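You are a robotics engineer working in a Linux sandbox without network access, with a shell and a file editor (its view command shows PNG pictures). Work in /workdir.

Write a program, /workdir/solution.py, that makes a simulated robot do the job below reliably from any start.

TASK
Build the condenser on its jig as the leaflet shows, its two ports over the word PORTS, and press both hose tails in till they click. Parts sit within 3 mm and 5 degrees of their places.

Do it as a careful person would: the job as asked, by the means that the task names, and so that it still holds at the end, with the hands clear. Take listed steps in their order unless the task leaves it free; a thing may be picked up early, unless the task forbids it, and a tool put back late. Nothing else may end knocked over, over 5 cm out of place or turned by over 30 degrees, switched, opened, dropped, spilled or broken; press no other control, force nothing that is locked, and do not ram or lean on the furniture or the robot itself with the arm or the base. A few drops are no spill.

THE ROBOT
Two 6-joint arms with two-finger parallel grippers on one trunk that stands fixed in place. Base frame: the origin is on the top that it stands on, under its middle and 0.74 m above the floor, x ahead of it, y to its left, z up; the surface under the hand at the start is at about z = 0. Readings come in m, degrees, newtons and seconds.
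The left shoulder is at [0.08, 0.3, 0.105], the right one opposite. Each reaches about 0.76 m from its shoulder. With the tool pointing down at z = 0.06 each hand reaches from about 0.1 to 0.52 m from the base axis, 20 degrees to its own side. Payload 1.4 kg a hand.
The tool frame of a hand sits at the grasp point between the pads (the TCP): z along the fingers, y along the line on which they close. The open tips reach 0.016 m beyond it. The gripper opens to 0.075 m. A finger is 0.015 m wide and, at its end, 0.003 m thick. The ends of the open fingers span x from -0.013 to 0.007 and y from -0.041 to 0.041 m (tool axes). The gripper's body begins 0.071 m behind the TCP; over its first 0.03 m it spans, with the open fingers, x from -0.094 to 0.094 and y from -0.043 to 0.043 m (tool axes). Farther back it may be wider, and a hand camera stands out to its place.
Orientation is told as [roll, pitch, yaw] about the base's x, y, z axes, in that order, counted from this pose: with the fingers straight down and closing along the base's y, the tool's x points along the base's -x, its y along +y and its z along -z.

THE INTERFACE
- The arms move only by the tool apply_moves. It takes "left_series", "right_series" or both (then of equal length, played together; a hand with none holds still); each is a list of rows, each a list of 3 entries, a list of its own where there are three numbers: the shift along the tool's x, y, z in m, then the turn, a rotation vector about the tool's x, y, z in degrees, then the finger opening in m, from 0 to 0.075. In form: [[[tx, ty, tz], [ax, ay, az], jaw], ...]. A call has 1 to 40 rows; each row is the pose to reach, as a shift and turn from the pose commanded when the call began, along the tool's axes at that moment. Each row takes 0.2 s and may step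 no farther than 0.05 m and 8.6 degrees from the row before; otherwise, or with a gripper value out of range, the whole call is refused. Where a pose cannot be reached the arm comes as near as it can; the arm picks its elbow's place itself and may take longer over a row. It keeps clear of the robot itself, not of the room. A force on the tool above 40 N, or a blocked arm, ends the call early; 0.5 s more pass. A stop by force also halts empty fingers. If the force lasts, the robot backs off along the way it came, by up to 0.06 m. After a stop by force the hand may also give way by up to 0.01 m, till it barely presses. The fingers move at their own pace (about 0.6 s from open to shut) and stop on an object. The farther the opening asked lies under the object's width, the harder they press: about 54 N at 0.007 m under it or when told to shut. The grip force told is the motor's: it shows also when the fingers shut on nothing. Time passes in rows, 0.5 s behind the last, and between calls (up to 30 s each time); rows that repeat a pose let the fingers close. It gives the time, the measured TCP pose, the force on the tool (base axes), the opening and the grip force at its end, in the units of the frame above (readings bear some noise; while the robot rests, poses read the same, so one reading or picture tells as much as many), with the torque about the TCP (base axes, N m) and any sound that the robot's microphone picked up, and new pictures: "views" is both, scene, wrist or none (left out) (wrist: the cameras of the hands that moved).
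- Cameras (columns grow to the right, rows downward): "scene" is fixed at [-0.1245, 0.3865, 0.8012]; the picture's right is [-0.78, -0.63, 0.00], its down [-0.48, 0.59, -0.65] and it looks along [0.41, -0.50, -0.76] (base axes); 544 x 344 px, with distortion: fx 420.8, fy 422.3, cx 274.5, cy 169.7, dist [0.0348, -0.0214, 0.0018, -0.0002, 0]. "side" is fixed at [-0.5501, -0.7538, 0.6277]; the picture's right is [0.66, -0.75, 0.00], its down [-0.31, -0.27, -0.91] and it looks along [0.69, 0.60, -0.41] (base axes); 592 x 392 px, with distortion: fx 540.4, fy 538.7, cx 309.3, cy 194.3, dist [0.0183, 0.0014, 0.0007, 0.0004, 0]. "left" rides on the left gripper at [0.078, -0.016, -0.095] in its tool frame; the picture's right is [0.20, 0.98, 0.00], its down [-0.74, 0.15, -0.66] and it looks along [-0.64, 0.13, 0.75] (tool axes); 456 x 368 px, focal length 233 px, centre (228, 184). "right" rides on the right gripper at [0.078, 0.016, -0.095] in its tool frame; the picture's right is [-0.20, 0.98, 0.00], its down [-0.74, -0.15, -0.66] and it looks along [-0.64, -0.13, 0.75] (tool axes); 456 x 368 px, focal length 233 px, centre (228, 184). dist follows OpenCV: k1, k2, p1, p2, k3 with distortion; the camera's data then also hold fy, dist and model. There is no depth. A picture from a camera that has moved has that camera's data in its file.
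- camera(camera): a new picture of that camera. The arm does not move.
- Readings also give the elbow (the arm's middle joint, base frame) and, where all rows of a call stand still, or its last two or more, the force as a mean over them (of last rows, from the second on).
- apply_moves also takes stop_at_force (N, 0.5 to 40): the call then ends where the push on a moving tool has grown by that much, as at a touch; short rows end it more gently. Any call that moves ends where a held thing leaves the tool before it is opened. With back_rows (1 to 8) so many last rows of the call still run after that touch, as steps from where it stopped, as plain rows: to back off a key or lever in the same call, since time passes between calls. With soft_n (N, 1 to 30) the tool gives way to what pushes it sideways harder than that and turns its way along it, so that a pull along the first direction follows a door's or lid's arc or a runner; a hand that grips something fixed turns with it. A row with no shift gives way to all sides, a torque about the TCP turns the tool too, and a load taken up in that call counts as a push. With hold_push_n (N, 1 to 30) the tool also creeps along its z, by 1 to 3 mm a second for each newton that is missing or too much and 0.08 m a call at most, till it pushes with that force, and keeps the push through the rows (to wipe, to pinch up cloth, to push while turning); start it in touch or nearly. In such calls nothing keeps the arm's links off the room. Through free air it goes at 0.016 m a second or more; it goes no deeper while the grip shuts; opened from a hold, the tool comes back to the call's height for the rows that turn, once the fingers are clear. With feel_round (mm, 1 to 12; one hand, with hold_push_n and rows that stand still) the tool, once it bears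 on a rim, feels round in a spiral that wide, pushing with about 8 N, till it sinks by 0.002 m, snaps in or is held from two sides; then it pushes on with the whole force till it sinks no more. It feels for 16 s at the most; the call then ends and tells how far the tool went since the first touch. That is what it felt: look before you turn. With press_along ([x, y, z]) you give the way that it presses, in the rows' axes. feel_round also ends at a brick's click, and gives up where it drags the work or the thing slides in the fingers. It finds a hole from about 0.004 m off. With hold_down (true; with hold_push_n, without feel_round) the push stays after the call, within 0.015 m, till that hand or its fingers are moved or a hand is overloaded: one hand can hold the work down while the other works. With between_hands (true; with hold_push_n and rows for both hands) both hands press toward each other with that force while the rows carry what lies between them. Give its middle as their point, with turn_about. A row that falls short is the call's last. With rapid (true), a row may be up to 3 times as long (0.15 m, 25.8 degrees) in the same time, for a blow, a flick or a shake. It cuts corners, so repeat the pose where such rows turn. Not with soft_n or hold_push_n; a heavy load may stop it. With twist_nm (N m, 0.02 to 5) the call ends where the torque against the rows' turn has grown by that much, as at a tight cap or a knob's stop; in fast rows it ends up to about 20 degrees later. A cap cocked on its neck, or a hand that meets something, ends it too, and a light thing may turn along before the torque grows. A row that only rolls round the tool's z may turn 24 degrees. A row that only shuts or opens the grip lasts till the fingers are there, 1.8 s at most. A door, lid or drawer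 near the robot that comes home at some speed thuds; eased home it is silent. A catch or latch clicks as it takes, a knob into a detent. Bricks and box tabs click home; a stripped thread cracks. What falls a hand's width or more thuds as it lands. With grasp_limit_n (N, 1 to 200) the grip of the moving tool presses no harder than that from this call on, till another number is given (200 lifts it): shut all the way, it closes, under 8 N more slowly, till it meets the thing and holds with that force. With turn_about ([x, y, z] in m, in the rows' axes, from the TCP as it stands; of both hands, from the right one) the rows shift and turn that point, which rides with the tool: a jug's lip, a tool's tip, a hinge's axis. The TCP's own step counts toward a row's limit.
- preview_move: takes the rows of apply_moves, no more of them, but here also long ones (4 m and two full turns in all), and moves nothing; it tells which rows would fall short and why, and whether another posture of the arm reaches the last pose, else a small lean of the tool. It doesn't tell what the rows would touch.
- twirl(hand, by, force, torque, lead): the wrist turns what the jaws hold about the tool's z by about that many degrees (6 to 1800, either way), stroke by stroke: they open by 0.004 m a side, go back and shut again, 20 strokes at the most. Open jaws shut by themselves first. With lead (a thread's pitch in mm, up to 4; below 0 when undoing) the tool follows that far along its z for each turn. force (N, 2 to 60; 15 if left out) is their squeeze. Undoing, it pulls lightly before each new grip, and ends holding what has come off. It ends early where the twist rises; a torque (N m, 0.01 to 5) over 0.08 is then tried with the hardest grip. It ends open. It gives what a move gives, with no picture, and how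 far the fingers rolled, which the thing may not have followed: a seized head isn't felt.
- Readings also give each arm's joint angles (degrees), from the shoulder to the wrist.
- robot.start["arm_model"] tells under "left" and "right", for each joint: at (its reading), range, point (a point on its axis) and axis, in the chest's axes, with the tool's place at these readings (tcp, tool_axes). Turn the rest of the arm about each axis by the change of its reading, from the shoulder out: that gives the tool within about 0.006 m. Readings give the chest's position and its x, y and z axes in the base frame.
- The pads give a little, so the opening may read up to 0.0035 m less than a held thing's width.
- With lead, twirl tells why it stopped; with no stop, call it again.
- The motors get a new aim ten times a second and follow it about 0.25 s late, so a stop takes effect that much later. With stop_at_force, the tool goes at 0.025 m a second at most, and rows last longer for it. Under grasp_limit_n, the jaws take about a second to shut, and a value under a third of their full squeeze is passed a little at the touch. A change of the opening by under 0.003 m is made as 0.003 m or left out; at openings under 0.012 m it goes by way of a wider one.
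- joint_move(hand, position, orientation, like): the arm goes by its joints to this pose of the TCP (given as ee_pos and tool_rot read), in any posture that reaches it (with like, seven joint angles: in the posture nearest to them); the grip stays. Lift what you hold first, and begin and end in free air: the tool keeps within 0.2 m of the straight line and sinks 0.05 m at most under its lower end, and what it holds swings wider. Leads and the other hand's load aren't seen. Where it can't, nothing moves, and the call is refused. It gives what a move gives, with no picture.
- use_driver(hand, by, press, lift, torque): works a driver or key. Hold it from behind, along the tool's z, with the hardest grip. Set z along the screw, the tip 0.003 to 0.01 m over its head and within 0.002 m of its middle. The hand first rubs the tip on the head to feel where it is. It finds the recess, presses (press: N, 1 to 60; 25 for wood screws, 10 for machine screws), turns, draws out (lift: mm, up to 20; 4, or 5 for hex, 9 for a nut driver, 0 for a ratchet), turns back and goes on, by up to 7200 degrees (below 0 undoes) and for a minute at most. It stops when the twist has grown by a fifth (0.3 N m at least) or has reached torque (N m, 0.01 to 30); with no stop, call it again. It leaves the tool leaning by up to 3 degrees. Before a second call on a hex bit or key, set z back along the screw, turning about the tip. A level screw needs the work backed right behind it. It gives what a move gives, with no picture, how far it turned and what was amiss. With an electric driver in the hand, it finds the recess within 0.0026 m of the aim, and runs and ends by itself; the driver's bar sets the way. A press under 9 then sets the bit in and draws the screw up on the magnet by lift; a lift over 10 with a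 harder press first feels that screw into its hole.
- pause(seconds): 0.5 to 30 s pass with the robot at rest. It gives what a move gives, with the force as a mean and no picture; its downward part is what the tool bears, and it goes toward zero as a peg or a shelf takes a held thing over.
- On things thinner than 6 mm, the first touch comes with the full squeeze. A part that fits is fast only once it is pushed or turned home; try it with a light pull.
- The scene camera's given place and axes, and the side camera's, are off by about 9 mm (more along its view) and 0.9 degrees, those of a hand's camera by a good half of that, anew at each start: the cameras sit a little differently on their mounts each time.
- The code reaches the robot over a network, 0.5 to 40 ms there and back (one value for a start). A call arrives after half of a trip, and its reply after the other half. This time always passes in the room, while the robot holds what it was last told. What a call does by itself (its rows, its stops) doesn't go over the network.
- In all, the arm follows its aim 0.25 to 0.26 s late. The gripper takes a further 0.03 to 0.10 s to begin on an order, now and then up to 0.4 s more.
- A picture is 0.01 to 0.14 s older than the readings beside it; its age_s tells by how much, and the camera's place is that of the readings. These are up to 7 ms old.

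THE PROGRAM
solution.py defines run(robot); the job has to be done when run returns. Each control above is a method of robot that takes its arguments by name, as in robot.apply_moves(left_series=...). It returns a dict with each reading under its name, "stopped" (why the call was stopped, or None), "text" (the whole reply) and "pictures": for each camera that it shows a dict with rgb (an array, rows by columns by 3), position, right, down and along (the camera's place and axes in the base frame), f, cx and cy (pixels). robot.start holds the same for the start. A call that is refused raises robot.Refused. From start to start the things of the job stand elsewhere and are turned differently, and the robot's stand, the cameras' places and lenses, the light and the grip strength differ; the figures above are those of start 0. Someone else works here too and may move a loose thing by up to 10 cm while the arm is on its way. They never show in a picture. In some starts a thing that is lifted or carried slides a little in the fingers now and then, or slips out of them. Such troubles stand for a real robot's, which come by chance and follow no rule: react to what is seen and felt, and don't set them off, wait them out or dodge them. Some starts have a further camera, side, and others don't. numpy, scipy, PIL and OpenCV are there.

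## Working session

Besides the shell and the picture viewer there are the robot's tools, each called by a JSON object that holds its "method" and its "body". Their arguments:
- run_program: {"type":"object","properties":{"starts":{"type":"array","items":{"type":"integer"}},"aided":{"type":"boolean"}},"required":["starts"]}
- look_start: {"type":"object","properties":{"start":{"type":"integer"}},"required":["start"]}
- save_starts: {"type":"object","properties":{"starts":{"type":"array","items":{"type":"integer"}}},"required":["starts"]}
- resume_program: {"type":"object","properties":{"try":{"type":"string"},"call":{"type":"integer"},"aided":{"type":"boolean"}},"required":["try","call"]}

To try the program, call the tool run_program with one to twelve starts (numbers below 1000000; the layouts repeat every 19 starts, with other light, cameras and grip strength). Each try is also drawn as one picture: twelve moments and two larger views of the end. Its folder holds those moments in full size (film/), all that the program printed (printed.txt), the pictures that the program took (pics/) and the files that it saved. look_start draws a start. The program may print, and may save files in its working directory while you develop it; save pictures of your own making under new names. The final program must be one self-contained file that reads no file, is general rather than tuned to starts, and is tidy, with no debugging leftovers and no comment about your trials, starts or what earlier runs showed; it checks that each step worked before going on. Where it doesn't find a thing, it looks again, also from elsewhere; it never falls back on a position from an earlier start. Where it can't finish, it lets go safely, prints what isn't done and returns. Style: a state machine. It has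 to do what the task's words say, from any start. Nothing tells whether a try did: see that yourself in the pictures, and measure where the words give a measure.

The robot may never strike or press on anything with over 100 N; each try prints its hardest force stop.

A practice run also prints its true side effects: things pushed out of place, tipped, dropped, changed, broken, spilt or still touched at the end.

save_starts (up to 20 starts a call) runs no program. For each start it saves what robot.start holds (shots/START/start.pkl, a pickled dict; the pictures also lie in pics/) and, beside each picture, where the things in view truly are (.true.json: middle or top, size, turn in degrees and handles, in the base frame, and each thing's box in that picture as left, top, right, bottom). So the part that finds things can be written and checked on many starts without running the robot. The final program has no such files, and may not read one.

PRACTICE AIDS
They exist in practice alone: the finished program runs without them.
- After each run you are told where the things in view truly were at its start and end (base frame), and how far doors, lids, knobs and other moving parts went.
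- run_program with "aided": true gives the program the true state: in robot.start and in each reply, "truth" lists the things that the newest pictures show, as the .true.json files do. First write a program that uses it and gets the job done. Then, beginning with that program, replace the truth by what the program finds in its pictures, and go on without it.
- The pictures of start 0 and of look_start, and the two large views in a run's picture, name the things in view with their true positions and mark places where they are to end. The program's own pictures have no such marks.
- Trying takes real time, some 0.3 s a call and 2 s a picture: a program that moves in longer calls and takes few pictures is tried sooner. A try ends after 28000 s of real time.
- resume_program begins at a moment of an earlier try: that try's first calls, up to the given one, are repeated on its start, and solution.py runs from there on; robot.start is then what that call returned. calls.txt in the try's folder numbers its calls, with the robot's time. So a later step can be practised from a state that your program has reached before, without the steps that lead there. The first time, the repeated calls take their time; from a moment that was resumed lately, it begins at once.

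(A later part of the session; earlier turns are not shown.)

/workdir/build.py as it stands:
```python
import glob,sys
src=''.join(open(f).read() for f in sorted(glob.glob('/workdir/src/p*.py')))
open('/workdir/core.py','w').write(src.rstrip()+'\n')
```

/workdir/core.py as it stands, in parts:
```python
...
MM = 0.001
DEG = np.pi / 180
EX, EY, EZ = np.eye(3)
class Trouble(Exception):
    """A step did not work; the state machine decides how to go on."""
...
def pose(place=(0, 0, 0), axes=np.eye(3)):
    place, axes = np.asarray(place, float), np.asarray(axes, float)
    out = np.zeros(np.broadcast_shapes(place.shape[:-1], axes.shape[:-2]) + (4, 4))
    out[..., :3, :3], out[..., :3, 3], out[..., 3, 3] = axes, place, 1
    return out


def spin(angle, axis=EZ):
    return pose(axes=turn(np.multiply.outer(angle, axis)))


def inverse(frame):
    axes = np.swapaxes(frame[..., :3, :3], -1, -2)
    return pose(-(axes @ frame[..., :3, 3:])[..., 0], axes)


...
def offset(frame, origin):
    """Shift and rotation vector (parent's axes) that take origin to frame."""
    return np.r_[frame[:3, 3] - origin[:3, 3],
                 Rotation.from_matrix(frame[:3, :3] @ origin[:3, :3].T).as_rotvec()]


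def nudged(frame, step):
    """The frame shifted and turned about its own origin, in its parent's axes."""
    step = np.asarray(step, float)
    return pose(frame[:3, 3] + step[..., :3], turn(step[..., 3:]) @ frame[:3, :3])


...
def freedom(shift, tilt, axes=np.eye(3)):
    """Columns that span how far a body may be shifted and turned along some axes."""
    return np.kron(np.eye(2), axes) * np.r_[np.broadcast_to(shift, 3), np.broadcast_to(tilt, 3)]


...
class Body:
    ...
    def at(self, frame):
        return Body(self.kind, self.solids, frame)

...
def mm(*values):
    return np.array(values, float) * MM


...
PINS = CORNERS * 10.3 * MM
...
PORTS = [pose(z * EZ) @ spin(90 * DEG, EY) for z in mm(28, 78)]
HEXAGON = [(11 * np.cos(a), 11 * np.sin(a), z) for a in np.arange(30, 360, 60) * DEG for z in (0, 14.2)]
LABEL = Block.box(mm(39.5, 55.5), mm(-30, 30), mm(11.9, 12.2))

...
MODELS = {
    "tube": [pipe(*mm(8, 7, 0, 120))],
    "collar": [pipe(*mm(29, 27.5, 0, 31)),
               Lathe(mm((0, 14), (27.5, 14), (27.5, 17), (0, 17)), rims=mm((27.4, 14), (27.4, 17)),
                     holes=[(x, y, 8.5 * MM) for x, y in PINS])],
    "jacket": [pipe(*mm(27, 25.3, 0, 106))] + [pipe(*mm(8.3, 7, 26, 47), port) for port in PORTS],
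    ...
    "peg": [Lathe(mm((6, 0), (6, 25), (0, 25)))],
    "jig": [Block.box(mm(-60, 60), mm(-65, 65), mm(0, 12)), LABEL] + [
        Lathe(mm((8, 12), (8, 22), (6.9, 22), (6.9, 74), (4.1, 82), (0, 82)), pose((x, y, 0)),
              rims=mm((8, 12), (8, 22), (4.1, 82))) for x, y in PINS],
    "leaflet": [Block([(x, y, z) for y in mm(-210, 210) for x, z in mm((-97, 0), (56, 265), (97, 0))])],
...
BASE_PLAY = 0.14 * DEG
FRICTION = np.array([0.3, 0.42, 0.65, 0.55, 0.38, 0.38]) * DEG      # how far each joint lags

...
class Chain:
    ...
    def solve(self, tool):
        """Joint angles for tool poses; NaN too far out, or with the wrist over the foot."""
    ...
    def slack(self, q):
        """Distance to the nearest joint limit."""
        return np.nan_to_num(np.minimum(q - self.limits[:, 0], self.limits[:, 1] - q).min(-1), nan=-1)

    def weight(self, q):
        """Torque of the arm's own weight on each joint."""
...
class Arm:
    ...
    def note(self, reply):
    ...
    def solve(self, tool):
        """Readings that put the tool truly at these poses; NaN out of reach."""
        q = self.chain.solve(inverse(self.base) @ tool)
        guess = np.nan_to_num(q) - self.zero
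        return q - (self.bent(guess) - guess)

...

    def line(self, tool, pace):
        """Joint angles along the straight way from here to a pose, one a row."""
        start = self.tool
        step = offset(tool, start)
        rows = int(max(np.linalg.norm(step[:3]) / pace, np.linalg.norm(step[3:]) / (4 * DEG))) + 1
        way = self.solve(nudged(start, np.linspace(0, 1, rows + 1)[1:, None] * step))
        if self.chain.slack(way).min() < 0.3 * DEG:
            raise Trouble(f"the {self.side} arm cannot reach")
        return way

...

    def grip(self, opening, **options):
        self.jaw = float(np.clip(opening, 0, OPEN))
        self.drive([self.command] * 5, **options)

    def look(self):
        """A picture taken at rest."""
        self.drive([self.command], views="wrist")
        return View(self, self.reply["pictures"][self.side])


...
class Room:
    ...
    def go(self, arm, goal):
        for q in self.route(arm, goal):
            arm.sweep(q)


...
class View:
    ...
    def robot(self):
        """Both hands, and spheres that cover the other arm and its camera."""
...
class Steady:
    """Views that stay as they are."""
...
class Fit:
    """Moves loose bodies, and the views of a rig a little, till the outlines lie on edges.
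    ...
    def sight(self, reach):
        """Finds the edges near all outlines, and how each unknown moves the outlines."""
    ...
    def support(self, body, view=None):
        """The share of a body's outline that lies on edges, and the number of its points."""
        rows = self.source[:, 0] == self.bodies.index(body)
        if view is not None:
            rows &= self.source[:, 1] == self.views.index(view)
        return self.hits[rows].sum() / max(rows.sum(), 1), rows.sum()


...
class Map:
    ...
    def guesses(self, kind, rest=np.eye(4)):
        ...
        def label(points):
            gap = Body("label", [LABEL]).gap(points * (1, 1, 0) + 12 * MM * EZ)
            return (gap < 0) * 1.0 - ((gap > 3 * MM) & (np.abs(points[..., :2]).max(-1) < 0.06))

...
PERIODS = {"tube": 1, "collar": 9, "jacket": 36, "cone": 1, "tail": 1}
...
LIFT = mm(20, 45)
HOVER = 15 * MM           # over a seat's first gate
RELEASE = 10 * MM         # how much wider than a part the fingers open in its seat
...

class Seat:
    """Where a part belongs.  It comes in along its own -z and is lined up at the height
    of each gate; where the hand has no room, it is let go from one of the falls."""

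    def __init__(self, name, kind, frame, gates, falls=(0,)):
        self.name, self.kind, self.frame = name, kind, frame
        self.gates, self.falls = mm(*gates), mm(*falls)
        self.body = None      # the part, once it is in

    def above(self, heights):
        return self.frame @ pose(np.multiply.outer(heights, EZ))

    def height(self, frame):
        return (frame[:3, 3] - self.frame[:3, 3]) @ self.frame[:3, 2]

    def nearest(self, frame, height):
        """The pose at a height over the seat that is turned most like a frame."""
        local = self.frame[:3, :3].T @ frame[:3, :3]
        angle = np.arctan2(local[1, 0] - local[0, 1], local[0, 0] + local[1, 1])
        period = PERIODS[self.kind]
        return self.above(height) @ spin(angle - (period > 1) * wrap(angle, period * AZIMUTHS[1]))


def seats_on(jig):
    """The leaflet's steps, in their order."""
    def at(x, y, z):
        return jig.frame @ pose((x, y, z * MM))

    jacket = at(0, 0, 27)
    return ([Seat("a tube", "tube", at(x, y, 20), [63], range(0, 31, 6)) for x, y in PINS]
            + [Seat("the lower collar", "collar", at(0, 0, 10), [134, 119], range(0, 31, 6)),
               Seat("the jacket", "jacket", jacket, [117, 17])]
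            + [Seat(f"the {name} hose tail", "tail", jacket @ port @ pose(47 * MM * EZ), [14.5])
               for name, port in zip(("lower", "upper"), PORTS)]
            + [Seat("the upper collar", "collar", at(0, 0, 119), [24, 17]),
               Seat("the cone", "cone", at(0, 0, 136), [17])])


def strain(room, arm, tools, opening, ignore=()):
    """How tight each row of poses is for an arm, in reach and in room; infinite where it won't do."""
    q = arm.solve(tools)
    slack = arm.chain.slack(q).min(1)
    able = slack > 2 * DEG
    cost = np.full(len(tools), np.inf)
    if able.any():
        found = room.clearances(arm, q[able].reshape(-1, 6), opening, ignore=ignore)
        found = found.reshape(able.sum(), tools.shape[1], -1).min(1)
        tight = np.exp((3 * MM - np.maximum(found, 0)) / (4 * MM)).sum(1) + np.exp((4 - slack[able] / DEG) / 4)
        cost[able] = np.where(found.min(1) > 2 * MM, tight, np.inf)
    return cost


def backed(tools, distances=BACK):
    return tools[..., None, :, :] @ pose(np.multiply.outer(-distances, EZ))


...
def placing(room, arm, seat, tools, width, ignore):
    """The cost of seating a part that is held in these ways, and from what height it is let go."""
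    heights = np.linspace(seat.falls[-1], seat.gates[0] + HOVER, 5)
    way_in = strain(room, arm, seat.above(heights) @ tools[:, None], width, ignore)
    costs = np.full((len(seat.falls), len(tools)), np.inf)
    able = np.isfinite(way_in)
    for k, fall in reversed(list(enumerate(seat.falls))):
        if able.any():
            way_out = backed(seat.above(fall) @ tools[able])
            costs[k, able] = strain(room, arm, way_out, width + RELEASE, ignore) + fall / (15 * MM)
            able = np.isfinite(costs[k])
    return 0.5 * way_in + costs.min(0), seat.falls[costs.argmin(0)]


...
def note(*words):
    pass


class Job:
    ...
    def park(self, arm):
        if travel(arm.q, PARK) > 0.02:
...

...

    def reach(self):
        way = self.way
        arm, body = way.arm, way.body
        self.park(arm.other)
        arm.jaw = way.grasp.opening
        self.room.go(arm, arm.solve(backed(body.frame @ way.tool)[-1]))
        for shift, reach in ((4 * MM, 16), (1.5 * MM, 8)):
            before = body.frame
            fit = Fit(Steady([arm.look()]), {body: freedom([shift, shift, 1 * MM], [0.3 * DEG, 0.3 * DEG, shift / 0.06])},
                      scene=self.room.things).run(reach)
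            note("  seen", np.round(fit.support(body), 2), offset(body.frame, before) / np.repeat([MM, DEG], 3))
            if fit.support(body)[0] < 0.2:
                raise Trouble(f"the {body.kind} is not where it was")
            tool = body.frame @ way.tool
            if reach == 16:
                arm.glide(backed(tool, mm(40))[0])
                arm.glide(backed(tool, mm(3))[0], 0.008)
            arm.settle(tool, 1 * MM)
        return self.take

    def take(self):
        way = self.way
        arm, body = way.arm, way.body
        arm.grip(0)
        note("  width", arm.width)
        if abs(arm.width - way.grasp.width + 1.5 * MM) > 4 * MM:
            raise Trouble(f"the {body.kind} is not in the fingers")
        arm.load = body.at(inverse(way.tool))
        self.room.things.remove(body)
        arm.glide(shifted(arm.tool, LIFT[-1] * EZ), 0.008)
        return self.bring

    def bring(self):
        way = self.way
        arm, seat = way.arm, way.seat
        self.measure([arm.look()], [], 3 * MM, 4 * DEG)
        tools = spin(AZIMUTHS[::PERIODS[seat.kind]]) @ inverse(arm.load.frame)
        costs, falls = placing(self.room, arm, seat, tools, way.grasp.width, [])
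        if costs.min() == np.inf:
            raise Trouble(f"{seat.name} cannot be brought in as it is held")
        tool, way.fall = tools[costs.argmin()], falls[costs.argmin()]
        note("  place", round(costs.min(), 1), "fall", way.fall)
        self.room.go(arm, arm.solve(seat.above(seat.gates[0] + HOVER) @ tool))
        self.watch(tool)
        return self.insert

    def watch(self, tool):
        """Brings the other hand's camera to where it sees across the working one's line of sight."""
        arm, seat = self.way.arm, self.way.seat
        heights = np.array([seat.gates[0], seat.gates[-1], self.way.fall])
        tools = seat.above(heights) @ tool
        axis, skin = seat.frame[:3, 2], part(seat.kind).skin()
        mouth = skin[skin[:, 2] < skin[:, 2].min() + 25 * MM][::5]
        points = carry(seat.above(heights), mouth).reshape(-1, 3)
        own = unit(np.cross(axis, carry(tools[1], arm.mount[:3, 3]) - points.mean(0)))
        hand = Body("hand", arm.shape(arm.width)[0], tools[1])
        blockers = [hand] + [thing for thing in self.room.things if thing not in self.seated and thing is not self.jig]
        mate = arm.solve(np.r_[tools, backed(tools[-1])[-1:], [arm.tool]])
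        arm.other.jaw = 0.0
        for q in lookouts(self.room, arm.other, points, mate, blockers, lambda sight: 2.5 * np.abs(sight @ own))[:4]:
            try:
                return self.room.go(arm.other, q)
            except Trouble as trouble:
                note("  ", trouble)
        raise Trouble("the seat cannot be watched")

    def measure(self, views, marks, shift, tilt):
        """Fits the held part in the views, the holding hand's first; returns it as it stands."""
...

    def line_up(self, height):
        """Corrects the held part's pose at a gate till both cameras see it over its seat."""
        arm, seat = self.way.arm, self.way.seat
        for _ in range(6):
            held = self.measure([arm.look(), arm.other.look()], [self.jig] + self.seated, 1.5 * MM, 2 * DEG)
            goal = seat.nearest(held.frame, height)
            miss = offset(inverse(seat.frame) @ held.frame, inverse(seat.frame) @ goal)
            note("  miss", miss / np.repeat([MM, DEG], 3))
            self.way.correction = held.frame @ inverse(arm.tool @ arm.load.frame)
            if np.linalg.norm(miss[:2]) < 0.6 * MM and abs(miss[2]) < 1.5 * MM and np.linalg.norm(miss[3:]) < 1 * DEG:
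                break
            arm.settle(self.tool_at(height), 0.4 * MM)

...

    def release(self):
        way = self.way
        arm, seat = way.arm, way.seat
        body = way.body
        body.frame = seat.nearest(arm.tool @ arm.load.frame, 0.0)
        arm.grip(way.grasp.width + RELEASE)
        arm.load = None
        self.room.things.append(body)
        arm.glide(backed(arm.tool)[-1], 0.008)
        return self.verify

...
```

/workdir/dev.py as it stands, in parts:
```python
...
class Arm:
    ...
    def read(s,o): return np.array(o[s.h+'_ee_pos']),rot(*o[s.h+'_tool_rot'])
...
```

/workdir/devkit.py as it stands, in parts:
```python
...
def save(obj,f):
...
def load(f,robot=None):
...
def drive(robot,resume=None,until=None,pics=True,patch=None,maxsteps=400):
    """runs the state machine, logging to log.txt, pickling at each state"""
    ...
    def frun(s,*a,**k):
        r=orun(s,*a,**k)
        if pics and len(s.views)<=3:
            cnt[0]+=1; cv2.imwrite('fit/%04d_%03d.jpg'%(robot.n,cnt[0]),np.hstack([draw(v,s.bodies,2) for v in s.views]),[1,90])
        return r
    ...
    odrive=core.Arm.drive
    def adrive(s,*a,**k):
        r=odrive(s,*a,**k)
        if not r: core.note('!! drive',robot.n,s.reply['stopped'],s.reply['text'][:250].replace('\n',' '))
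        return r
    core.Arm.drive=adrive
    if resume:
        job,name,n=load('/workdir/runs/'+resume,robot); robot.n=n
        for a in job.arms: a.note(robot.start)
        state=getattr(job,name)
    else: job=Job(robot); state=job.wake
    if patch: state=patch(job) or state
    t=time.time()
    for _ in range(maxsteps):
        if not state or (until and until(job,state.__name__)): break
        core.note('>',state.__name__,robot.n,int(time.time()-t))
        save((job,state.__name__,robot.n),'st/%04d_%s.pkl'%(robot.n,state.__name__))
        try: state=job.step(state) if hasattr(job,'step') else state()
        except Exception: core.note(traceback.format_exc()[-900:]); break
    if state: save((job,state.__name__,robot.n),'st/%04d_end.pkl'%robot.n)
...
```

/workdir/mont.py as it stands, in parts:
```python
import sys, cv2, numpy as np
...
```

```bash
cd /workdir; cat > ed.py <<'E'
def sub(f,a,b):
    f='/workdir/src/'+f if '/' not in f else f
    import glob; f=glob.glob(f+'*')[0]
    s=open(f).read(); assert s.count(a)==1,(f,s.count(a),a); open(f,'w').write(s.replace(a,b))
def between(f,a,b,new):
    import glob; f=glob.glob('/workdir/src/'+f+'*')[0]
    s=open(f).read(); assert s.count(a)==1,(f,s.count(a),a); i=s.index(a); j=s.index(b,i+1) if b else len(s); open(f,'w').write(s[:i]+new+s[j:])
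E
python3 - <<'E'
from ed import *
sub('p2','mm(11.9, 12.2)','mm(9.9, 10.2)')
sub('p2','mm(-65, 65), mm(0, 12))','mm(-65, 65), mm(0, 10))')
sub('p2','mm((8, 12), (8, 22), (6.9','mm((8, 10), (8, 22), (6.9')
sub('p2','mm((8, 12), (8, 22), (4.1','mm((8, 10), (8, 22), (4.1')
sub('p7','points * (1, 1, 0) + 12 * MM * EZ','points * (1, 1, 0) + 10 * MM * EZ')
sub('p2','FRICTION = np.array([0.3, 0.42, 0.65, 0.55, 0.38, 0.38]) * DEG      # how far each joint lags',
'''# How far each joint lags behind its command: without load, and per N m.
LAG = np.array([0.33, 0.15, 0.15, 0.35, 0.38, 0.38]) * DEG
LAG_PER_LOAD = 0.1 * DEG''')
between('p3','    def line(self','    def grip(self','''    def follow(self, tools, **options):
        """Takes the tool through poses, one a row; the command leads by the joints' lag.

        Returns how far the joints end up from their goal."""
        way = self.solve(tools)
        if self.chain.slack(way).min() < 0.3 * DEG:
            raise Trouble(f"the {self.side} arm cannot reach")
        lag = LAG + LAG_PER_LOAD * np.abs(self.chain.weight(self.q))
        lead, command = np.clip(self.command - self.q, -lag, lag), []
        for goal, move in zip(way, np.diff(way, axis=0, prepend=[self.q])):
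            lead = lead + np.minimum(np.abs(move) / (0.15 * DEG), 1) * (np.sign(move) * lag - lead)
            command.append(goal + lead)
        low, high = self.chain.limits.T
        if not self.drive(np.clip(command, low + 0.3 * DEG, high - 0.3 * DEG), **options):
            raise Trouble(f"the {self.side} arm was stopped")
        return self.q + self.play * np.eye(6)[0] - way[-1]

    def glide(self, tool, pace=0.01):
        """Goes straight to a pose through free air, and learns by how much its commands miss."""
        step = offset(tool, self.tool)
        rows = int(max(np.linalg.norm(step[:3]) / pace, np.linalg.norm(step[3:]) / (4 * DEG))) + 2
        miss = self.follow(nudged(self.tool, np.linspace(0, 1, rows + 1)[1:, None] * step))
        self.command = self.command + 0.5 * np.clip(miss, -1 * DEG, 1 * DEG)

    def settle(self, tool, near=1.2 * MM):
        """Glides to a pose, and again while it is not near enough."""
        for _ in range(4):
            self.glide(tool)
            if np.linalg.norm(offset(tool, self.tool)[:3]) < near:
                break

''')
between('p8','class Seat:','    def above(','''class Seat:
    """Where a part belongs.  It comes in along its own -z: it is clear of everything above
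    the entry's height and may catch on a rim at each gate's.  Where the hand has no room,
    it is let go from one of the falls."""

    def __init__(self, name, kind, frame, entry, gates, falls=(0,)):
        self.name, self.kind, self.frame = name, kind, frame
        self.entry, self.gates, self.falls = entry * MM, mm(*gates), mm(*falls)
        self.body = None      # the part, once it is in

''')
between('p8','    return ([Seat("a tube"','def strain','''    return ([Seat("a tube", "tube", at(x, y, 22), 60, [60], range(0, 31, 6)) for x, y in PINS]
            + [Seat("the lower collar", "collar", at(0, 0, 10), 132, [118], range(0, 31, 6)),
               Seat("the jacket", "jacket", jacket, 115, [115, 14])]
            + [Seat(f"the {name} hose tail", "tail", jacket @ port @ pose(47 * MM * EZ), 11.3, [11.3])
               for name, port in zip(("lower", "upper"), PORTS)]
            + [Seat("the upper collar", "collar", at(0, 0, 119), 23, [14, 9]),
               Seat("the cone", "cone", at(0, 0, 136), 14, [14])])


''')
sub('p8','seat.gates[0] + HOVER, 5)','seat.entry + HOVER, 5)')
sub('p8',"# over a seat's first gate","# over a seat's entry")
sub('p8','HOVER = 15 * MM ','HOVER = 17 * MM ')
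sub('p9','seat.above(seat.gates[0] + HOVER)','seat.above(seat.entry + HOVER)')
sub('p9','np.array([seat.gates[0], seat.gates[-1], self.way.fall])','np.array([seat.entry + 3 * MM, seat.gates[-1] + 3 * MM, self.way.fall])')
sub('p9','self.measure([arm.look()], [], 3 * MM, 4 * DEG)','self.measure([arm.look()], [], 1 * MM, 0.7 * DEG)')
between('p9','    def reach(self)','    def take(self)','''    def reach(self):
        way = self.way
        arm, body = way.arm, way.body
        self.park(arm.other)
        arm.jaw = way.grasp.opening
        self.room.go(arm, arm.solve(backed(body.frame @ way.tool)[-1]))
        for shift, reach in ((4 * MM, 16), (1.5 * MM, 8)):
            before = body.frame
            fit = Fit(Steady([arm.look()]), {body: freedom([shift, shift, 2 * MM], [0.3 * DEG, 0.3 * DEG, shift / 0.06])},
                      scene=self.room.things).run(reach)
            note("  seen", np.round(fit.support(body), 2), offset(body.frame, before) / np.repeat([MM, DEG], 3))
            if fit.support(body)[0] < 0.2:
                raise Trouble(f"the {body.kind} is not where it was")
            tool = body.frame @ way.tool
            if reach == 16:
                arm.settle(backed(tool, mm(40))[0], 2 * MM)
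            if np.linalg.norm(offset(tool, arm.tool)[:3]) > 1.5 * MM:
                arm.settle(tool, 1.5 * MM)
        return self.take

''')
sub('p9','''        note("  width", arm.width)''','''        note("  width", arm.width / MM)''')
sub('p9','''        arm.load = body.at(inverse(way.tool))
''','''        arm.load = body.at(inverse(arm.tool) @ body.frame)
        arm.load.frame[1, 3] -= (inverse(arm.tool) @ body.frame @ way.tool)[1, 3]
''')
between('p9','    def line_up(self','    def release(self)','''    def sight(self, shift=1 * MM, tilt=1.5 * DEG):
        """Measures the held part against its seat with both cameras."""
        way = self.way
        arm, seat = way.arm, way.seat
        held = self.measure([arm.look(), arm.other.look()], [self.jig] + self.seated, shift, tilt)
        way.correction = held.frame @ inverse(arm.tool @ arm.load.frame)
        note("  miss", self.miss() / np.repeat([MM, DEG], 3))

    def held(self):
        return self.way.correction @ self.way.arm.tool @ self.way.arm.load.frame

    def height(self):
        return self.way.seat.height(self.held())

    def miss(self):
        """How the held part is shifted and turned from its place, in the seat's axes."""
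        back = inverse(self.way.seat.frame)
        return offset(back @ self.held(), back @ self.way.seat.nearest(self.held(), 0.0))

    def tool_for(self, frames):
        """The tool's poses that bring the held part to these frames."""
        return inverse(self.way.correction) @ frames @ inverse(self.way.arm.load.frame)

    def line_up(self, height):
        """Brings the held part to a height over its seat, till both cameras see it there."""
        way = self.way
        for _ in range(4):
            way.arm.settle(self.tool_for(way.seat.nearest(self.held(), height)))
            before = self.held()
            self.sight()
            change = offset(self.held(), before)
            if np.linalg.norm(change[:3]) < 1 * MM and np.linalg.norm(change[3:]) < 1 * DEG:
                break

    def stir(self, heights, radii, twist=0.0):
        """Lowers the held part through some heights while it circles, so that it finds its way in."""
        way = self.way
        phase = np.arange(len(heights)) * 2 * np.pi / 7.3 + self.room.chance.uniform(0, 2 * np.pi)
        circles = pose(np.c_[radii * np.cos(phase), radii * np.sin(phase), heights])
        frames = way.seat.nearest(self.held(), 0.0) @ circles @ spin(twist * radii / radii.max() * np.sin(0.62 * phase))
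        way.arm.follow(self.tool_for(frames))
        note("  stir", heights[-1] / MM, radii.max() / MM, "->", self.miss() / np.repeat([MM, DEG], 3), way.arm.force)

    def thread(self, gate):
        """Gets the held part past a rim."""
        twist = (1 < PERIODS[self.way.seat.kind] < 36) * 1 * DEG / MM
        for radius in mm(1, 2.5, 3, 3.5, 4.5):
            self.line_up(gate + 4 * MM)
            rows = np.arange(20 if radius < 2 * MM else 40)
            share = rows / rows[-1]
            self.stir(gate + np.interp(share, [0, 0.15, 0.7, 1], mm(3, -1, -4, -7)),
                      np.interp(share, [0, 0.15, 0.7, 1], [0, 0.2 * radius, radius, 0]), twist * radius)
            if self.height() < gate - 3.5 * MM:
                return
        raise Trouble(f"{self.way.seat.name} does not go in")

    def lower(self, height):
        """Lowers the held part along what guides it, a little at a time."""
        for _ in range(20):
            before = self.height()
            if before < height + 1.5 * MM:
                return True
            self.stir(np.linspace(before, max(before - 12 * MM, height - 1 * MM), 9)[1:], mm(0.6, 1, 1, 1, 1, 1, 0.6, 0))
            if self.height() > before - 1 * MM:
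                return False

    def insert(self):
        way = self.way
        seat = way.seat
        way.correction = np.eye(4)
        self.sight(2 * MM, 3 * DEG)
        self.line_up(seat.entry + 8 * MM)
        for gate in seat.gates:
            if self.height() > gate + 12 * MM:
                self.lower(gate + 6 * MM)
            if self.height() > gate - 3.5 * MM:
                self.thread(gate)
        if not self.lower(way.fall):
            self.sight()
            if not self.lower(way.fall) and self.height() > max(seat.gates[-1] - 20 * MM, 3 * MM):
                raise Trouble(f"{seat.name} does not go down")
        return self.release

''')
sub('/workdir/devkit.py','''        r=orun(s,*a,**k)
''','''        if pics and len(s.views)<=3: save((s,a),'fit/%04d_%03d.pkl'%(robot.n,cnt[0]+1))
        r=orun(s,*a,**k)
''')
sub('/workdir/devkit.py','''        for a in job.arms: a.note(robot.start)
''','''        for a in job.arms: a.note(robot.start)
        for b in job.room.things: b.solids=MODELS[b.kind]
        for old,new in zip(job.seats,seats_on(job.jig) if job.seats else []): old.__dict__.update({**new.__dict__,'body':old.body})
''')
E
python3 build.py; cat > solution.py <<'E'
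import os; os.environ['OMP_NUM_THREADS']=os.environ['OPENBLAS_NUM_THREADS']='1'
import sys; sys.path.insert(0,'/workdir')
from devkit import *
def run(robot):
    drive(robot,resume='011_start0/st/0066_choose.pkl',until=lambda job,name: len(job.seated)==6)
E
```

```text
Traceback (most recent call last):
  File "<stdin>", line 7, in <module>
  File "/workdir/ed.py", line 4, in sub
    s=open(f).read(); assert s.count(a)==1,(f,s.count(a),a); open(f,'w').write(s.replace(a,b))
                             ^^^^^^^^^^^^^
AssertionError: ('/workdir/src/p2_parts.py', 0, 'FRICTION = np.array([0.3, 0.42, 0.65, 0.55, 0.38, 0.38]) * DEG      # how far each joint lags')
```

{"method": "resume_program", "body": {"try": "011_start0", "call": 66}}

```text
start 0: the program ran to its end; ended at 354 s after 169 calls; force stops 0; side effects: condenser tube2 is still touched; condenser tube2 does not stay where it was left; picture: runs/016_start0/film.png
truly, at the start (base frame, m): vapour tube middle [0.326, 0.166, 0.076], turned -77.0 degrees; vapour tube middle [0.337, 0.119, 0.076], turned -77.0 degrees; vapour tube middle [0.348, 0.072, 0.076], turned -77.0 degrees; vapour tube middle [0.359, 0.026, 0.076], turned -77.0 degrees; drilled collar middle [0.373, -0.068, 0.016], turned 119.0 degrees; drilled collar middle [0.098, 0.101, 0.016], turned -172.0 degrees; water jacket middle [0.286, -0.241, 0.053], turned -86.0 degrees; copper cone middle [0.106, -0.096, 0.033], turned 105.0 degrees; brass hose tail middle [0.154, -0.169, 0.01], turned 27.0 degrees; brass hose tail middle [0.165, -0.301, 0.01], turned -33.0 degrees; peg board middle [0.342, 0.096, 0.021], turned -77.0 degrees; leaflet middle [0.551, -0.027, 0.133], turned -90.0 degrees
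truly, at the end (base frame, m): vapour tube middle [0.325, 0.166, 0.076], turned -77.0 degrees; vapour tube middle [0.337, 0.119, 0.076], turned -77.0 degrees; vapour tube middle [0.25, -0.06, 0.09], turned -140.0 degrees; vapour tube middle [0.23, -0.06, 0.082], turned -81.0 degrees; drilled collar middle [0.373, -0.068, 0.016], turned 119.0 degrees; drilled collar middle [0.098, 0.101, 0.016], turned -172.0 degrees; water jacket middle [0.286, -0.241, 0.053], turned -86.0 degrees; copper cone middle [0.106, -0.096, 0.033], turned 105.0 degrees; brass hose tail middle [0.154, -0.169, 0.01], turned 27.0 degrees; brass hose tail middle [0.165, -0.301, 0.01], turned -33.0 degrees; peg board middle [0.342, 0.095, 0.021], turned -77.0 degrees; leaflet middle [0.551, -0.027, 0.133], turned -90.0 degrees
calls 235 seated 1 wall 285
```

```bash
cd /workdir; python3 - <<'E'
from ed import *
sub('p3','FRICTION = np.array([0.3, 0.42, 0.65, 0.55, 0.38, 0.38]) * DEG      # how far each joint lags',
'''# How far each joint lags behind its command: without load, and per N m.
LAG = np.array([0.33, 0.15, 0.15, 0.35, 0.38, 0.38]) * DEG
LAG_PER_LOAD = 0.1 * DEG''')
between('p3','    def line(self','    def grip(self','''    def follow(self, tools, **options):
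        """Takes the tool through poses, one a row; the command leads by the joints' lag.

        Returns how far the joints end up from their goal."""
        way = self.solve(tools)
        if self.chain.slack(way).min() < 0.3 * DEG:
            raise Trouble(f"the {self.side} arm cannot reach")
        lag = LAG + LAG_PER_LOAD * np.abs(self.chain.weight(self.q))
        lead, command = np.clip(self.command - self.q, -lag, lag), []
        for goal, move in zip(way, np.diff(way, axis=0, prepend=[self.q])):
            lead = lead + np.minimum(np.abs(move) / (0.15 * DEG), 1) * (np.sign(move) * lag - lead)
            command.append(goal + lead)
        low, high = self.chain.limits.T
        if not self.drive(np.clip(command, low + 0.3 * DEG, high - 0.3 * DEG), **options):
            raise Trouble(f"the {self.side} arm was stopped")
        return self.q + self.play * np.eye(6)[0] - way[-1]

    def glide(self, tool, pace=0.01):
        """Goes straight to a pose through free air, and learns by how much its commands miss."""
        step = offset(tool, self.tool)
        rows = int(max(np.linalg.norm(step[:3]) / pace, np.linalg.norm(step[3:]) / (4 * DEG))) + 2
        miss = self.follow(nudged(self.tool, np.linspace(0, 1, rows + 1)[1:, None] * step))
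        self.command = self.command + 0.5 * np.clip(miss, -1 * DEG, 1 * DEG)

    def settle(self, tool, near=1.2 * MM):
        """Glides to a pose, and again while it is not near enough."""
        for _ in range(4):
            self.glide(tool)
            if np.linalg.norm(offset(tool, self.tool)[:3]) < near:
                break

''')
between('p8','class Seat:','    def above(','''class Seat:
    """Where a part belongs.  It comes in along its own -z: it is clear of everything above
    the entry's height and may catch on a rim at each gate's.  Where the hand has no room,
    it is let go from one of the falls."""

    def __init__(self, name, kind, frame, entry, gates, falls=(0,)):
        self.name, self.kind, self.frame = name, kind, frame
        self.entry, self.gates, self.falls = entry * MM, mm(*gates), mm(*falls)
        self.body = None      # the part, once it is in

''')
between('p8','    return ([Seat("a tube"','def strain','''    return ([Seat("a tube", "tube", at(x, y, 22), 60, [60], range(0, 31, 6)) for x, y in PINS]
            + [Seat("the lower collar", "collar", at(0, 0, 10), 132, [118], range(0, 31, 6)),
               Seat("the jacket", "jacket", jacket, 115, [115, 14])]
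            + [Seat(f"the {name} hose tail", "tail", jacket @ port @ pose(47 * MM * EZ), 11.3, [11.3])
               for name, port in zip(("lower", "upper"), PORTS)]
            + [Seat("the upper collar", "collar", at(0, 0, 119), 23, [14, 9]),
               Seat("the cone", "cone", at(0, 0, 136), 14, [14])])


''')
sub('p8','seat.gates[0] + HOVER, 5)','seat.entry + HOVER, 5)')
sub('p8',"# over a seat's first gate","# over a seat's entry")
sub('p8','HOVER = 15 * MM ','HOVER = 17 * MM ')
sub('p9','seat.above(seat.gates[0] + HOVER)','seat.above(seat.entry + HOVER)')
sub('p9','np.array([seat.gates[0], seat.gates[-1], self.way.fall])','np.array([seat.entry + 3 * MM, seat.gates[-1] + 3 * MM, self.way.fall])')
sub('p9','self.measure([arm.look()], [], 3 * MM, 4 * DEG)','self.measure([arm.look()], [], 1 * MM, 0.7 * DEG)')
between('p9','    def reach(self)','    def take(self)','''    def reach(self):
        way = self.way
        arm, body = way.arm, way.body
        self.park(arm.other)
        arm.jaw = way.grasp.opening
        self.room.go(arm, arm.solve(backed(body.frame @ way.tool)[-1]))
        for shift, reach in ((4 * MM, 16), (1.5 * MM, 8)):
            before = body.frame
            fit = Fit(Steady([arm.look()]), {body: freedom([shift, shift, 2 * MM], [0.3 * DEG, 0.3 * DEG, shift / 0.06])},
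                      scene=self.room.things).run(reach)
            note("  seen", np.round(fit.support(body), 2), offset(body.frame, before) / np.repeat([MM, DEG], 3))
            if fit.support(body)[0] < 0.2:
                raise Trouble(f"the {body.kind} is not where it was")
            tool = body.frame @ way.tool
            if reach == 16:
                arm.settle(backed(tool, mm(40))[0], 2 * MM)
            if np.linalg.norm(offset(tool, arm.tool)[:3]) > 1.5 * MM:
                arm.settle(tool, 1.5 * MM)
        return self.take

''')
sub('p9','''        note("  width", arm.width)''','''        note("  width", arm.width / MM)''')
sub('p9','''        arm.load = body.at(inverse(way.tool))
''','''        arm.load = body.at(inverse(arm.tool) @ body.frame)
        arm.load.frame[1, 3] -= (inverse(arm.tool) @ body.frame @ way.tool)[1, 3]
''')
between('p9','    def line_up(self','    def release(self)','''    def sight(self, shift=1 * MM, tilt=1.5 * DEG):
        """Measures the held part against its seat with both cameras."""
        way = self.way
        arm, seat = way.arm, way.seat
        held = self.measure([arm.look(), arm.other.look()], [self.jig] + self.seated, shift, tilt)
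        way.correction = held.frame @ inverse(arm.tool @ arm.load.frame)
        note("  miss", self.miss() / np.repeat([MM, DEG], 3))

    def held(self):
        return self.way.correction @ self.way.arm.tool @ self.way.arm.load.frame

    def height(self):
        return self.way.seat.height(self.held())

    def miss(self):
        """How the held part is shifted and turned from its place, in the seat's axes."""
        back = inverse(self.way.seat.frame)
        return offset(back @ self.held(), back @ self.way.seat.nearest(self.held(), 0.0))

    def tool_for(self, frames):
        """The tool's poses that bring the held part to these frames."""
        return inverse(self.way.correction) @ frames @ inverse(self.way.arm.load.frame)

    def line_up(self, height):
        """Brings the held part to a height over its seat, till both cameras see it there."""
        way = self.way
        for _ in range(4):
            way.arm.settle(self.tool_for(way.seat.nearest(self.held(), height)))
            before = self.held()
            self.sight()
            change = offset(self.held(), before)
            if np.linalg.norm(change[:3]) < 1 * MM and np.linalg.norm(change[3:]) < 1 * DEG:
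                break

    def stir(self, heights, radii, twist=0.0):
        """Lowers the held part through some heights while it circles, so that it finds its way in."""
        way = self.way
        phase = np.arange(len(heights)) * 2 * np.pi / 7.3 + self.room.chance.uniform(0, 2 * np.pi)
        circles = pose(np.c_[radii * np.cos(phase), radii * np.sin(phase), heights])
        frames = way.seat.nearest(self.held(), 0.0) @ circles @ spin(twist * radii / radii.max() * np.sin(0.62 * phase))
        way.arm.follow(self.tool_for(frames))
        note("  stir", heights[-1] / MM, radii.max() / MM, "->", self.miss() / np.repeat([MM, DEG], 3), way.arm.force)

    def thread(self, gate):
        """Gets the held part past a rim."""
        twist = (1 < PERIODS[self.way.seat.kind] < 36) * 1 * DEG / MM
        for radius in mm(1, 2.5, 3, 3.5, 4.5):
            self.line_up(gate + 4 * MM)
            rows = np.arange(20 if radius < 2 * MM else 40)
            share = rows / rows[-1]
            self.stir(gate + np.interp(share, [0, 0.15, 0.7, 1], mm(3, -1, -4, -7)),
                      np.interp(share, [0, 0.15, 0.7, 1], [0, 0.2 * radius, radius, 0]), twist * radius)
            if self.height() < gate - 3.5 * MM:
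                return
        raise Trouble(f"{self.way.seat.name} does not go in")

    def lower(self, height):
        """Lowers the held part along what guides it, a little at a time."""
        for _ in range(20):
            before = self.height()
            if before < height + 1.5 * MM:
                return True
            self.stir(np.linspace(before, max(before - 12 * MM, height - 1 * MM), 9)[1:], mm(0.6, 1, 1, 1, 1, 1, 0.6, 0))
            if self.height() > before - 1 * MM:
                return False

    def insert(self):
        way = self.way
        seat = way.seat
        way.correction = np.eye(4)
        self.sight(2 * MM, 3 * DEG)
        self.line_up(seat.entry + 8 * MM)
        for gate in seat.gates:
            if self.height() > gate + 12 * MM:
                self.lower(gate + 6 * MM)
            if self.height() > gate - 3.5 * MM:
                self.thread(gate)
        if not self.lower(way.fall):
            self.sight()
            if not self.lower(way.fall) and self.height() > max(seat.gates[-1] - 20 * MM, 3 * MM):
                raise Trouble(f"{seat.name} does not go down")
        return self.release

''')
sub('/workdir/devkit.py','''        r=orun(s,*a,**k)
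''','''        if pics and len(s.views)<=3: save((s,a),'fit/%04d_%03d.pkl'%(robot.n,cnt[0]+1))
        r=orun(s,*a,**k)
''')
sub('/workdir/devkit.py','''        for a in job.arms: a.note(robot.start)
''','''        for a in job.arms: a.note(robot.start)
        for b in job.room.things: b.solids=MODELS[b.kind]
        for old,new in zip(job.seats,seats_on(job.jig) if job.seats else []): old.__dict__.update({**new.__dict__,'body':old.body})
''')
E
python3 build.py; python3 -c "import devkit; print('ok')"; grep -n FRICTION core.py
```

```text
ok
```

{"method": "resume_program", "body": {"try": "011_start0", "call": 66}}

```text
start 0: the program ran to its end; ended at 564 s after 244 calls; force stops 0; side effects: none; picture: runs/017_start0/film.png
truly, at the start (base frame, m): vapour tube middle [0.326, 0.166, 0.076], turned -77.0 degrees; vapour tube middle [0.337, 0.119, 0.076], turned -77.0 degrees; vapour tube middle [0.348, 0.072, 0.076], turned -77.0 degrees; vapour tube middle [0.359, 0.026, 0.076], turned -77.0 degrees; drilled collar middle [0.373, -0.068, 0.016], turned 119.0 degrees; drilled collar middle [0.098, 0.101, 0.016], turned -172.0 degrees; water jacket middle [0.286, -0.241, 0.053], turned -86.0 degrees; copper cone middle [0.106, -0.096, 0.033], turned 105.0 degrees; brass hose tail middle [0.154, -0.169, 0.01], turned 27.0 degrees; brass hose tail middle [0.165, -0.301, 0.01], turned -33.0 degrees; peg board middle [0.342, 0.096, 0.021], turned -77.0 degrees; leaflet middle [0.551, -0.027, 0.133], turned -90.0 degrees
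truly, at the end (base frame, m): vapour tube middle [0.23, -0.039, 0.082], turned -11.0 degrees; vapour tube middle [0.25, -0.04, 0.082], turned -86.0 degrees; vapour tube middle [0.25, -0.06, 0.082], turned -147.0 degrees; vapour tube middle [0.23, -0.06, 0.082], turned -79.0 degrees; drilled collar middle [0.373, -0.068, 0.016], turned 119.0 degrees; drilled collar middle [0.24, -0.05, 0.028], turned -1.0 degrees; water jacket middle [0.286, -0.241, 0.053], turned -86.0 degrees; copper cone middle [0.106, -0.096, 0.033], turned 105.0 degrees; brass hose tail middle [0.154, -0.169, 0.01], turned 27.0 degrees; brass hose tail middle [0.165, -0.301, 0.01], turned -33.0 degrees; peg board middle [0.342, 0.095, 0.021], turned -76.0 degrees; leaflet middle [0.551, -0.027, 0.133], turned -90.0 degrees
calls 310 seated 5 wall 592
```

```bash
cd /workdir; cut -c1-150 runs/017_start0/log.txt | head -150
```

```text
> choose 66 0
a tube left (110 25) 0.5
> reach 66 3
  seen [0.47 114] [1.54 -4.32 -5.16 -0.09 0.06 0.04]
  seen [0.61 145] [1 0.36 1.6 -0.16 0.11 0]
> take 79 19
  width 14.7
> bring 81 23
  held ([0.53 124]) () [-1.5 0.83 0.86 0.21 -0.83 -0.09]
  place 0.1 fall 0
> insert 87 46
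  held ([0.6 130] [0.64 35]) (0.34) [6.85 -1.44 -4.25 0.73 4.03 -0.42]
  miss [2.62 -4.14 84.41 -1.91 -2.39 0]
  held ([0.59 133] [0.48 49]) (0.34) [0.47 -0.13 -0.35 0.07 0.01 -0.04]
  miss [0.82 -2.65 66.27 -0.6 -0.45 0]
  held ([0.58 136] [0.44 50]) (0.34) [-0.2 0.01 0.17 0.03 -0.09 -0.02]
  miss [-0.75 0.35 67.67 0.19 0.27 0]
  held ([0.58 136] [0.45 50]) (0.34) [0.03 0.04 -0.02 0.03 -0.1 -0.02]
  miss [-0.13 1.07 68.4 0.34 0.1 0]
  held ([0.57 138] [0.45 52]) (0.35) [-0.04 0.03 -0.28 -0.05 -0.18 0.02]
  miss [-0.88 -1.13 63.54 -0.05 0.26 0]
  stir 53 0.98 -> [0.56 -0.95 52.05 0 -0.03 0] [0.1 -0.6 0.3]
  stir 40.05 1 -> [0.03 -0.61 40.22 -0.13 0.01 0] [0.7 -1 0.3]
  stir 28.22 1 -> [-0.51 0.68 36.67 0.69 0.41 0] [1.4 -2 3.1]
  stir 24.67 1 -> [-0.9 2.15 34.66 1.16 0.6 0] [0.3 -1.1 1.4]
  stir 22.66 1 -> [-1.47 2.96 27.96 0.94 0.58 0] [0.7 -0.8 2.3]
  stir 15.96 1 -> [-2.25 3.99 24.75 1.37 0.83 0] [1.2 -1.8 3]
  stir 12.75 1 -> [-1.84 4.44 22.01 1.33 0.71 0] [0.5 -1.2 3.2]
  stir 10.01 1 -> [-1.19 4.57 14.65 1.03 0.43 0] [0.9 -1.2 0.8]
  stir 2.65 1 -> [-1.87 5.44 5.48 1.11 0.49 0] [1.4 -0.7 0.5]
  stir -1 1 -> [-2.29 5.3 3.72 0.98 0.51 0] [-0.3 -0.5 1.4]
  stir -1 1 -> [-1.76 5.17 3.53 1.02 0.43 0] [1.5 -1.3 0.2]
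  held ([0.54 121] [0.65 78]) (0.32) [4.42 0.33 -2.83 -0.26 1.34 0.14]
  miss [0.19 0.05 3.04 -0.47 0.1 0]
  stir -1 1 -> [-0.18 1.69 2.07 0.48 0.47 0] [-0.8 0.6 0.9]
> release 120 114
> verify 122 117
  seated [0.61 201] [-0.58 -0.2 -0.74 -0.09 0.39 0]
> choose 124 120
a tube right (110 25) 1.2
> reach 124 122
  seen [0.54 125] [-0.66 -0.79 -2.53 0.22 0.31 -0.05]
  seen [0.59 161] [0.24 0 0.83 -0.11 0.03 0.01]
> take 134 141
  width 15
> bring 136 145
  held ([0.6 160]) () [1.58 0.45 -1.44 -0.55 0.75 0.26]
  place 0.5 fall 0
> insert 141 167
  held ([0.57 143] [0.55 107]) (0.32 0.53) [-0.05 -0.69 0.55 0.24 0.42 -0.13]
  miss [-3.08 -5.08 76.93 -0.55 -0.51 0]
  held ([0.51 134] [0.49 88]) (0.32 0.51) [-0.39 0.06 0.18 -0.04 -0.24 0.02]
  miss [-1.6 -0.34 69.61 -0.18 0.51 0]
  held ([0.54 129] [0.5 88]) (0.32 0.5) [-0.06 -0.16 -0.04 0.11 -0.2 -0.05]
  miss [-0.22 -0.25 61.57 0.25 0.13 0]
  stir 53 0.98 -> [1.25 -1.25 53.14 -0.38 0.03 0] [0 1.2 -0.1]
  stir 41.14 1 -> [0.75 -0.29 44.27 -0.39 0.23 0] [-0.1 -0.4 0.5]
  stir 32.27 1 -> [0.62 -0.5 31.27 -0.3 -0.07 0] [0.4 0.8 -0.4]
  stir 19.27 1 -> [0.1 -0.26 19.57 -0.3 0.02 0] [0.2 0.9 0.1]
  stir 7.57 1 -> [-0.57 -0.06 9.67 -0.39 0.22 0] [-0.7 1.5 1.3]
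  stir -1 1 -> [-0.85 -0.15 0.37 -0.39 0.23 0] [0.2 1.2 0.3]
> release 159 212
> verify 161 215
  seated [0.58 98] [0.88 -0.39 -0.62 0.05 -0.13 0]
> choose 163 218
a tube right (110 35) 2.4
> reach 163 219
  seen [0.53 129] [0.55 -1.12 -2.17 -0.01 -0.12 -0.01]
  seen [0.57 167] [-0.68 -0.07 0.79 -0.19 0.15 -0.01]
> take 176 240
  width 15
> bring 178 245
  held ([0.61 151]) () [1 0.12 -0.48 -0.26 0.32 0.18]
  place 1.6 fall 0.02
> insert 183 263
  held ([0.59 120] [0.44 65]) (0.34 0.51 0.61) [0.02 -0.16 -0.12 -0.08 0.03 0.06]
  miss [5.19 -2.34 75.66 0.03 -0.94 0]
  held ([0.56 129] [0.62 65]) (0.33 0.55 0.59) [0.38 -0.78 -0.17 0.41 0.25 -0.29]
  miss [-1.69 0.32 67.03 0.31 0.58 0]
  held ([0.59 112] [0.34 66]) (0.33 0.53 0.59) [0.79 0.71 -0.74 -0.31 0.1 0.23]
  miss [2.41 0.93 68.08 0.08 -0.59 0]
  held ([0.57 115] [0.6 66]) (0.33 0.57 0.61) [-1.09 -0.35 0.83 0.1 -0.42 -0.07]
  miss [-1 -0.84 67.61 -0.32 0.13 0]
  held ([0.57 113] [0.62 64]) (0.34 0.54 0.61) [-0.12 -0.11 0.11 0.06 -0.02 -0.05]
  miss [-0.77 -0.52 67.67 -0.25 0.15 0]
  held ([0.59 127] [0.56 66]) (0.34 0.57 0.48) [0.34 -0.52 -0.13 0.28 0.21 -0.2]
  miss [-1.98 1.51 63.07 0.53 0.48 0]
  held ([0.61 107] [0.47 69]) (0.33 0.56 0.56) [1.04 0.76 -0.96 -0.34 0.24 0.25]
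  miss [1.61 0.84 63.27 0.21 -0.55 0]
  held ([0.58 110] [0.63 67]) (0.33 0.53 0.59) [-1.29 -0.13 1.04 -0.02 -0.44 0.01]
  miss [-0.49 -0.92 64.54 -0.61 0.16 0]
  held ([0.59 107] [0.65 68]) (0.35 0.55 0.6) [0.07 -0.12 -0.06 0.07 0.02 -0.05]
  miss [0.09 -0.6 63.98 0.06 0.09 0]
  stir 53 0.98 -> [0.52 -0.01 53.19 -0.05 0.02 0] [0.4 1.1 0]
  stir 41.19 1 -> [-0.56 -0.07 39.9 0.07 0.08 0] [0.3 -0.4 0.1]
  stir 27.9 1 -> [0.59 -0.65 29.07 -0.07 -0.14 0] [0.9 0.4 0.7]
  stir 17.07 1 -> [-0.03 -0.85 16.17 -0.15 -0.05 0] [-0.6 -0.1 0.5]
> release 216 325
> verify 218 330
  seated [0.61 128] [-1.01 0.16 -0.63 -0.52 0.5 0]
> choose 220 333
a tube right (110 35) 3.7
> reach 220 333
  seen [0.63 125] [2.64 0.88 -3.86 0.02 0.09 -0.01]
  seen [0.63 162] [-1.27 -1.65 2.03 -0.1 0.01 0]
> take 234 355
  width 15
> bring 236 362
  held ([0.61 154]) () [-0.18 0.25 -0.44 -0.48 -0.24 0.34]
  place 2.9 fall 0.02
> insert 241 403
  held ([0.72 135] [0.55 105]) (0.3 0.36 0.59 0.55) [2.07 0.46 -1.52 -0.15 0.51 0.11]
  miss [0.5 0.01 73.81 0.74 -0.2 0]
  held ([0.7 133] [0.56 113]) (0.28 0.36 0.62 0.54) [-0.02 -0.01 0.07 0.01 -0.15 -0.01]
  miss [-0.02 -0.72 67.86 -0.08 -0.16 0]
  held ([0.69 131] [0.64 87]) (0.3 0.35 0.61 0.52) [-0.41 -0.08 0.3 0.06 -0.44 -0.04]
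  miss [-0.73 0.68 63.66 -0.09 0.01 0]
  stir 53 0.98 -> [-0.03 0.39 52.85 -0.04 -0.14 0] [0.6 0.1 0.5]
  stir 40.85 1 -> [1.5 -0.59 41.92 -0.23 -0.47 0] [1.1 0.1 0.8]
  stir 29.92 1 -> [0.23 -0.05 31.85 -0.21 0.05 0] [1 0 0.2]
  stir 23 1 -> [0.95 -0.44 23.13 -0.25 -0.14 0] [-0.2 -0.2 0]
> release 254 437
> verify 256 441
  seated [0.59 178] [0.51 -1.09 -0.21 -0.25 -0.48 0]
> choose 258 445
the lower collar left (22 -33) 4.7
> reach 258 446
  seen [0.46 420] [-2.52 -0.13 6.61 0.26 0.19 1.61]
  seen [0.45 519] [0.24 -0.56 -1.8 0.24 -0.18 -0.82]
> take 266 464
  width 57.3
> bring 268 469
  held ([0.5 516]) () [-0.06 0.68 0.55 -0.04 -0.43 0.01]
  place 3.6 fall 0.02
> insert 273 499
  held ([0.47 517] [0.53 65]) (0.41 0.43 0.63 0.67 0.36) [-0.87 0.02 0.42 -0.29 -0.75 -0.83]
  miss [3.22 -2.02 144.04 1.12 -1.89 1.15]
  held ([0.44 517] [0.56 69]) (0.42 0.51 0.71 0.7 0.42) [0.19 0.01 -0.01 0.08 0.28 -0.29]
  miss [-0.64 -0.97 137.74 -0.13 0.29 0.52]
  stir 125.74 1 -> [0.24 0.03 125.33 -0.12 -0.17 -0.2] [0.4 -1.3 -0.6]
  held ([0.45 516] [0.33 310]) (0.44 0.29 0.74 0.69 0.28) [0.44 -0.18 -0.09 0.16 0.94 0.37]
  miss [1.3 0.3 121.73 -0.72 0.64 -0.6]
  held ([0.43 516] [0.32 359]) (0.45 0.4 0.73 0.7 0.27) [0.03 0 -0.13 0.47 -0.09 -0.43]
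  miss [-1.46 0.78 121.44 -0.13 -0.23 0.9]
  held ([0.4 512] [0.34 346]) (0.44 0.36 0.67 0.63 0.31) [0.07 -0.03 0.1 0.18 0.11 -0.19]
  miss [-0.7 -0.24 122 -0.03 0.21 0.62]
  stir 111 0.98 -> [-0.47 -0.31 113.28 0.4 0.21 0.17] [0 -0.2 -1]
  stir 101.28 1 -> [-0.24 0.63 101.17 -0.17 0.12 0] [1.4 0.4 -0.7]
  stir 89.17 1 -> [0.12 0.02 89.44 0.1 0.08 -0.24] [-0.4 -0.5 -1.7]
  stir 77.44 1 -> [0.04 0.35 76.81 -0.15 0.04 -0.2] [0.3 1 -0.8]
```

```bash
cd /workdir; cut -c1-150 runs/017_start0/log.txt | tail -n +151; ls runs/017_start0/st | tail -5; ls runs/017_start0/fit/*.jpg | tail -8
```

```text
  stir 64.81 1 -> [0.03 0.32 64.51 -0.39 0 -0.26] [-0.9 -1.7 -1.7]
  stir 52.51 1 -> [0.13 0.64 52.15 0.11 -0.02 -0.27] [-0.8 0.5 -0.3]
  stir 40.15 1 -> [-0.18 0.11 39.93 -0.23 0.04 -0.34] [-0.8 0.3 -1.2]
  stir 27.93 1 -> [0.02 -0.09 27.73 -0.36 -0.19 -0.24] [-0.3 0.4 -0.9]
  stir 17 1 -> [-0.31 0.5 17.86 -0.3 -0.09 -0.15] [0.1 0.5 0.1]
> release 306 583
> verify 308 587
  seated [0.49 285] [-1.7 0.24 6.38 -0.22 1.43 0.1]
> choose 310 590
the jacket right (80 40) 1.4
> reach 310 590
Traceback (most recent call last):
  File "/workdir/devkit.py", line 106, in drive
    try: state=job.step(state) if hasattr(job,'step') else state()
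                                                           ~~~~~^^
  File "/workdir/core.py", line 1518, in reach
    self.park(arm.other)
    ~~~~~~~~~^^^^^^^^^^^
  File "/workdir/core.py", line 1457, in park
    self.room.go(arm, PARK)
    ~~~~~~~~~~~~^^^^^^^^^^^
  File "/workdir/core.py", line 707, in go
    for q in self.route(arm, goal):
             ~~~~~~~~~~^^^^^^^^^^^
  File "/workdir/core.py", line 704, in route
    raise Trouble(f"the {arm.side} arm has no free way")
core.Trouble: the left arm has no free way

0306_release.pkl
0308_verify.pkl
0310_choose.pkl
0310_end.pkl
0310_reach.pkl
runs/017_start0/fit/0266_039.jpg
runs/017_start0/fit/0269_040.jpg
runs/017_start0/fit/0275_041.jpg
runs/017_start0/fit/0281_042.jpg
runs/017_start0/fit/0285_043.jpg
runs/017_start0/fit/0291_044.jpg
runs/017_start0/fit/0297_045.jpg
runs/017_start0/fit/0310_046.jpg
```

```bash
cd /workdir; python3 mont.py v/a.png 1 0.8 runs/017_start0/fit/0297_045.jpg runs/017_start0/fit/0310_046.jpg
```

```text
(no output)
```

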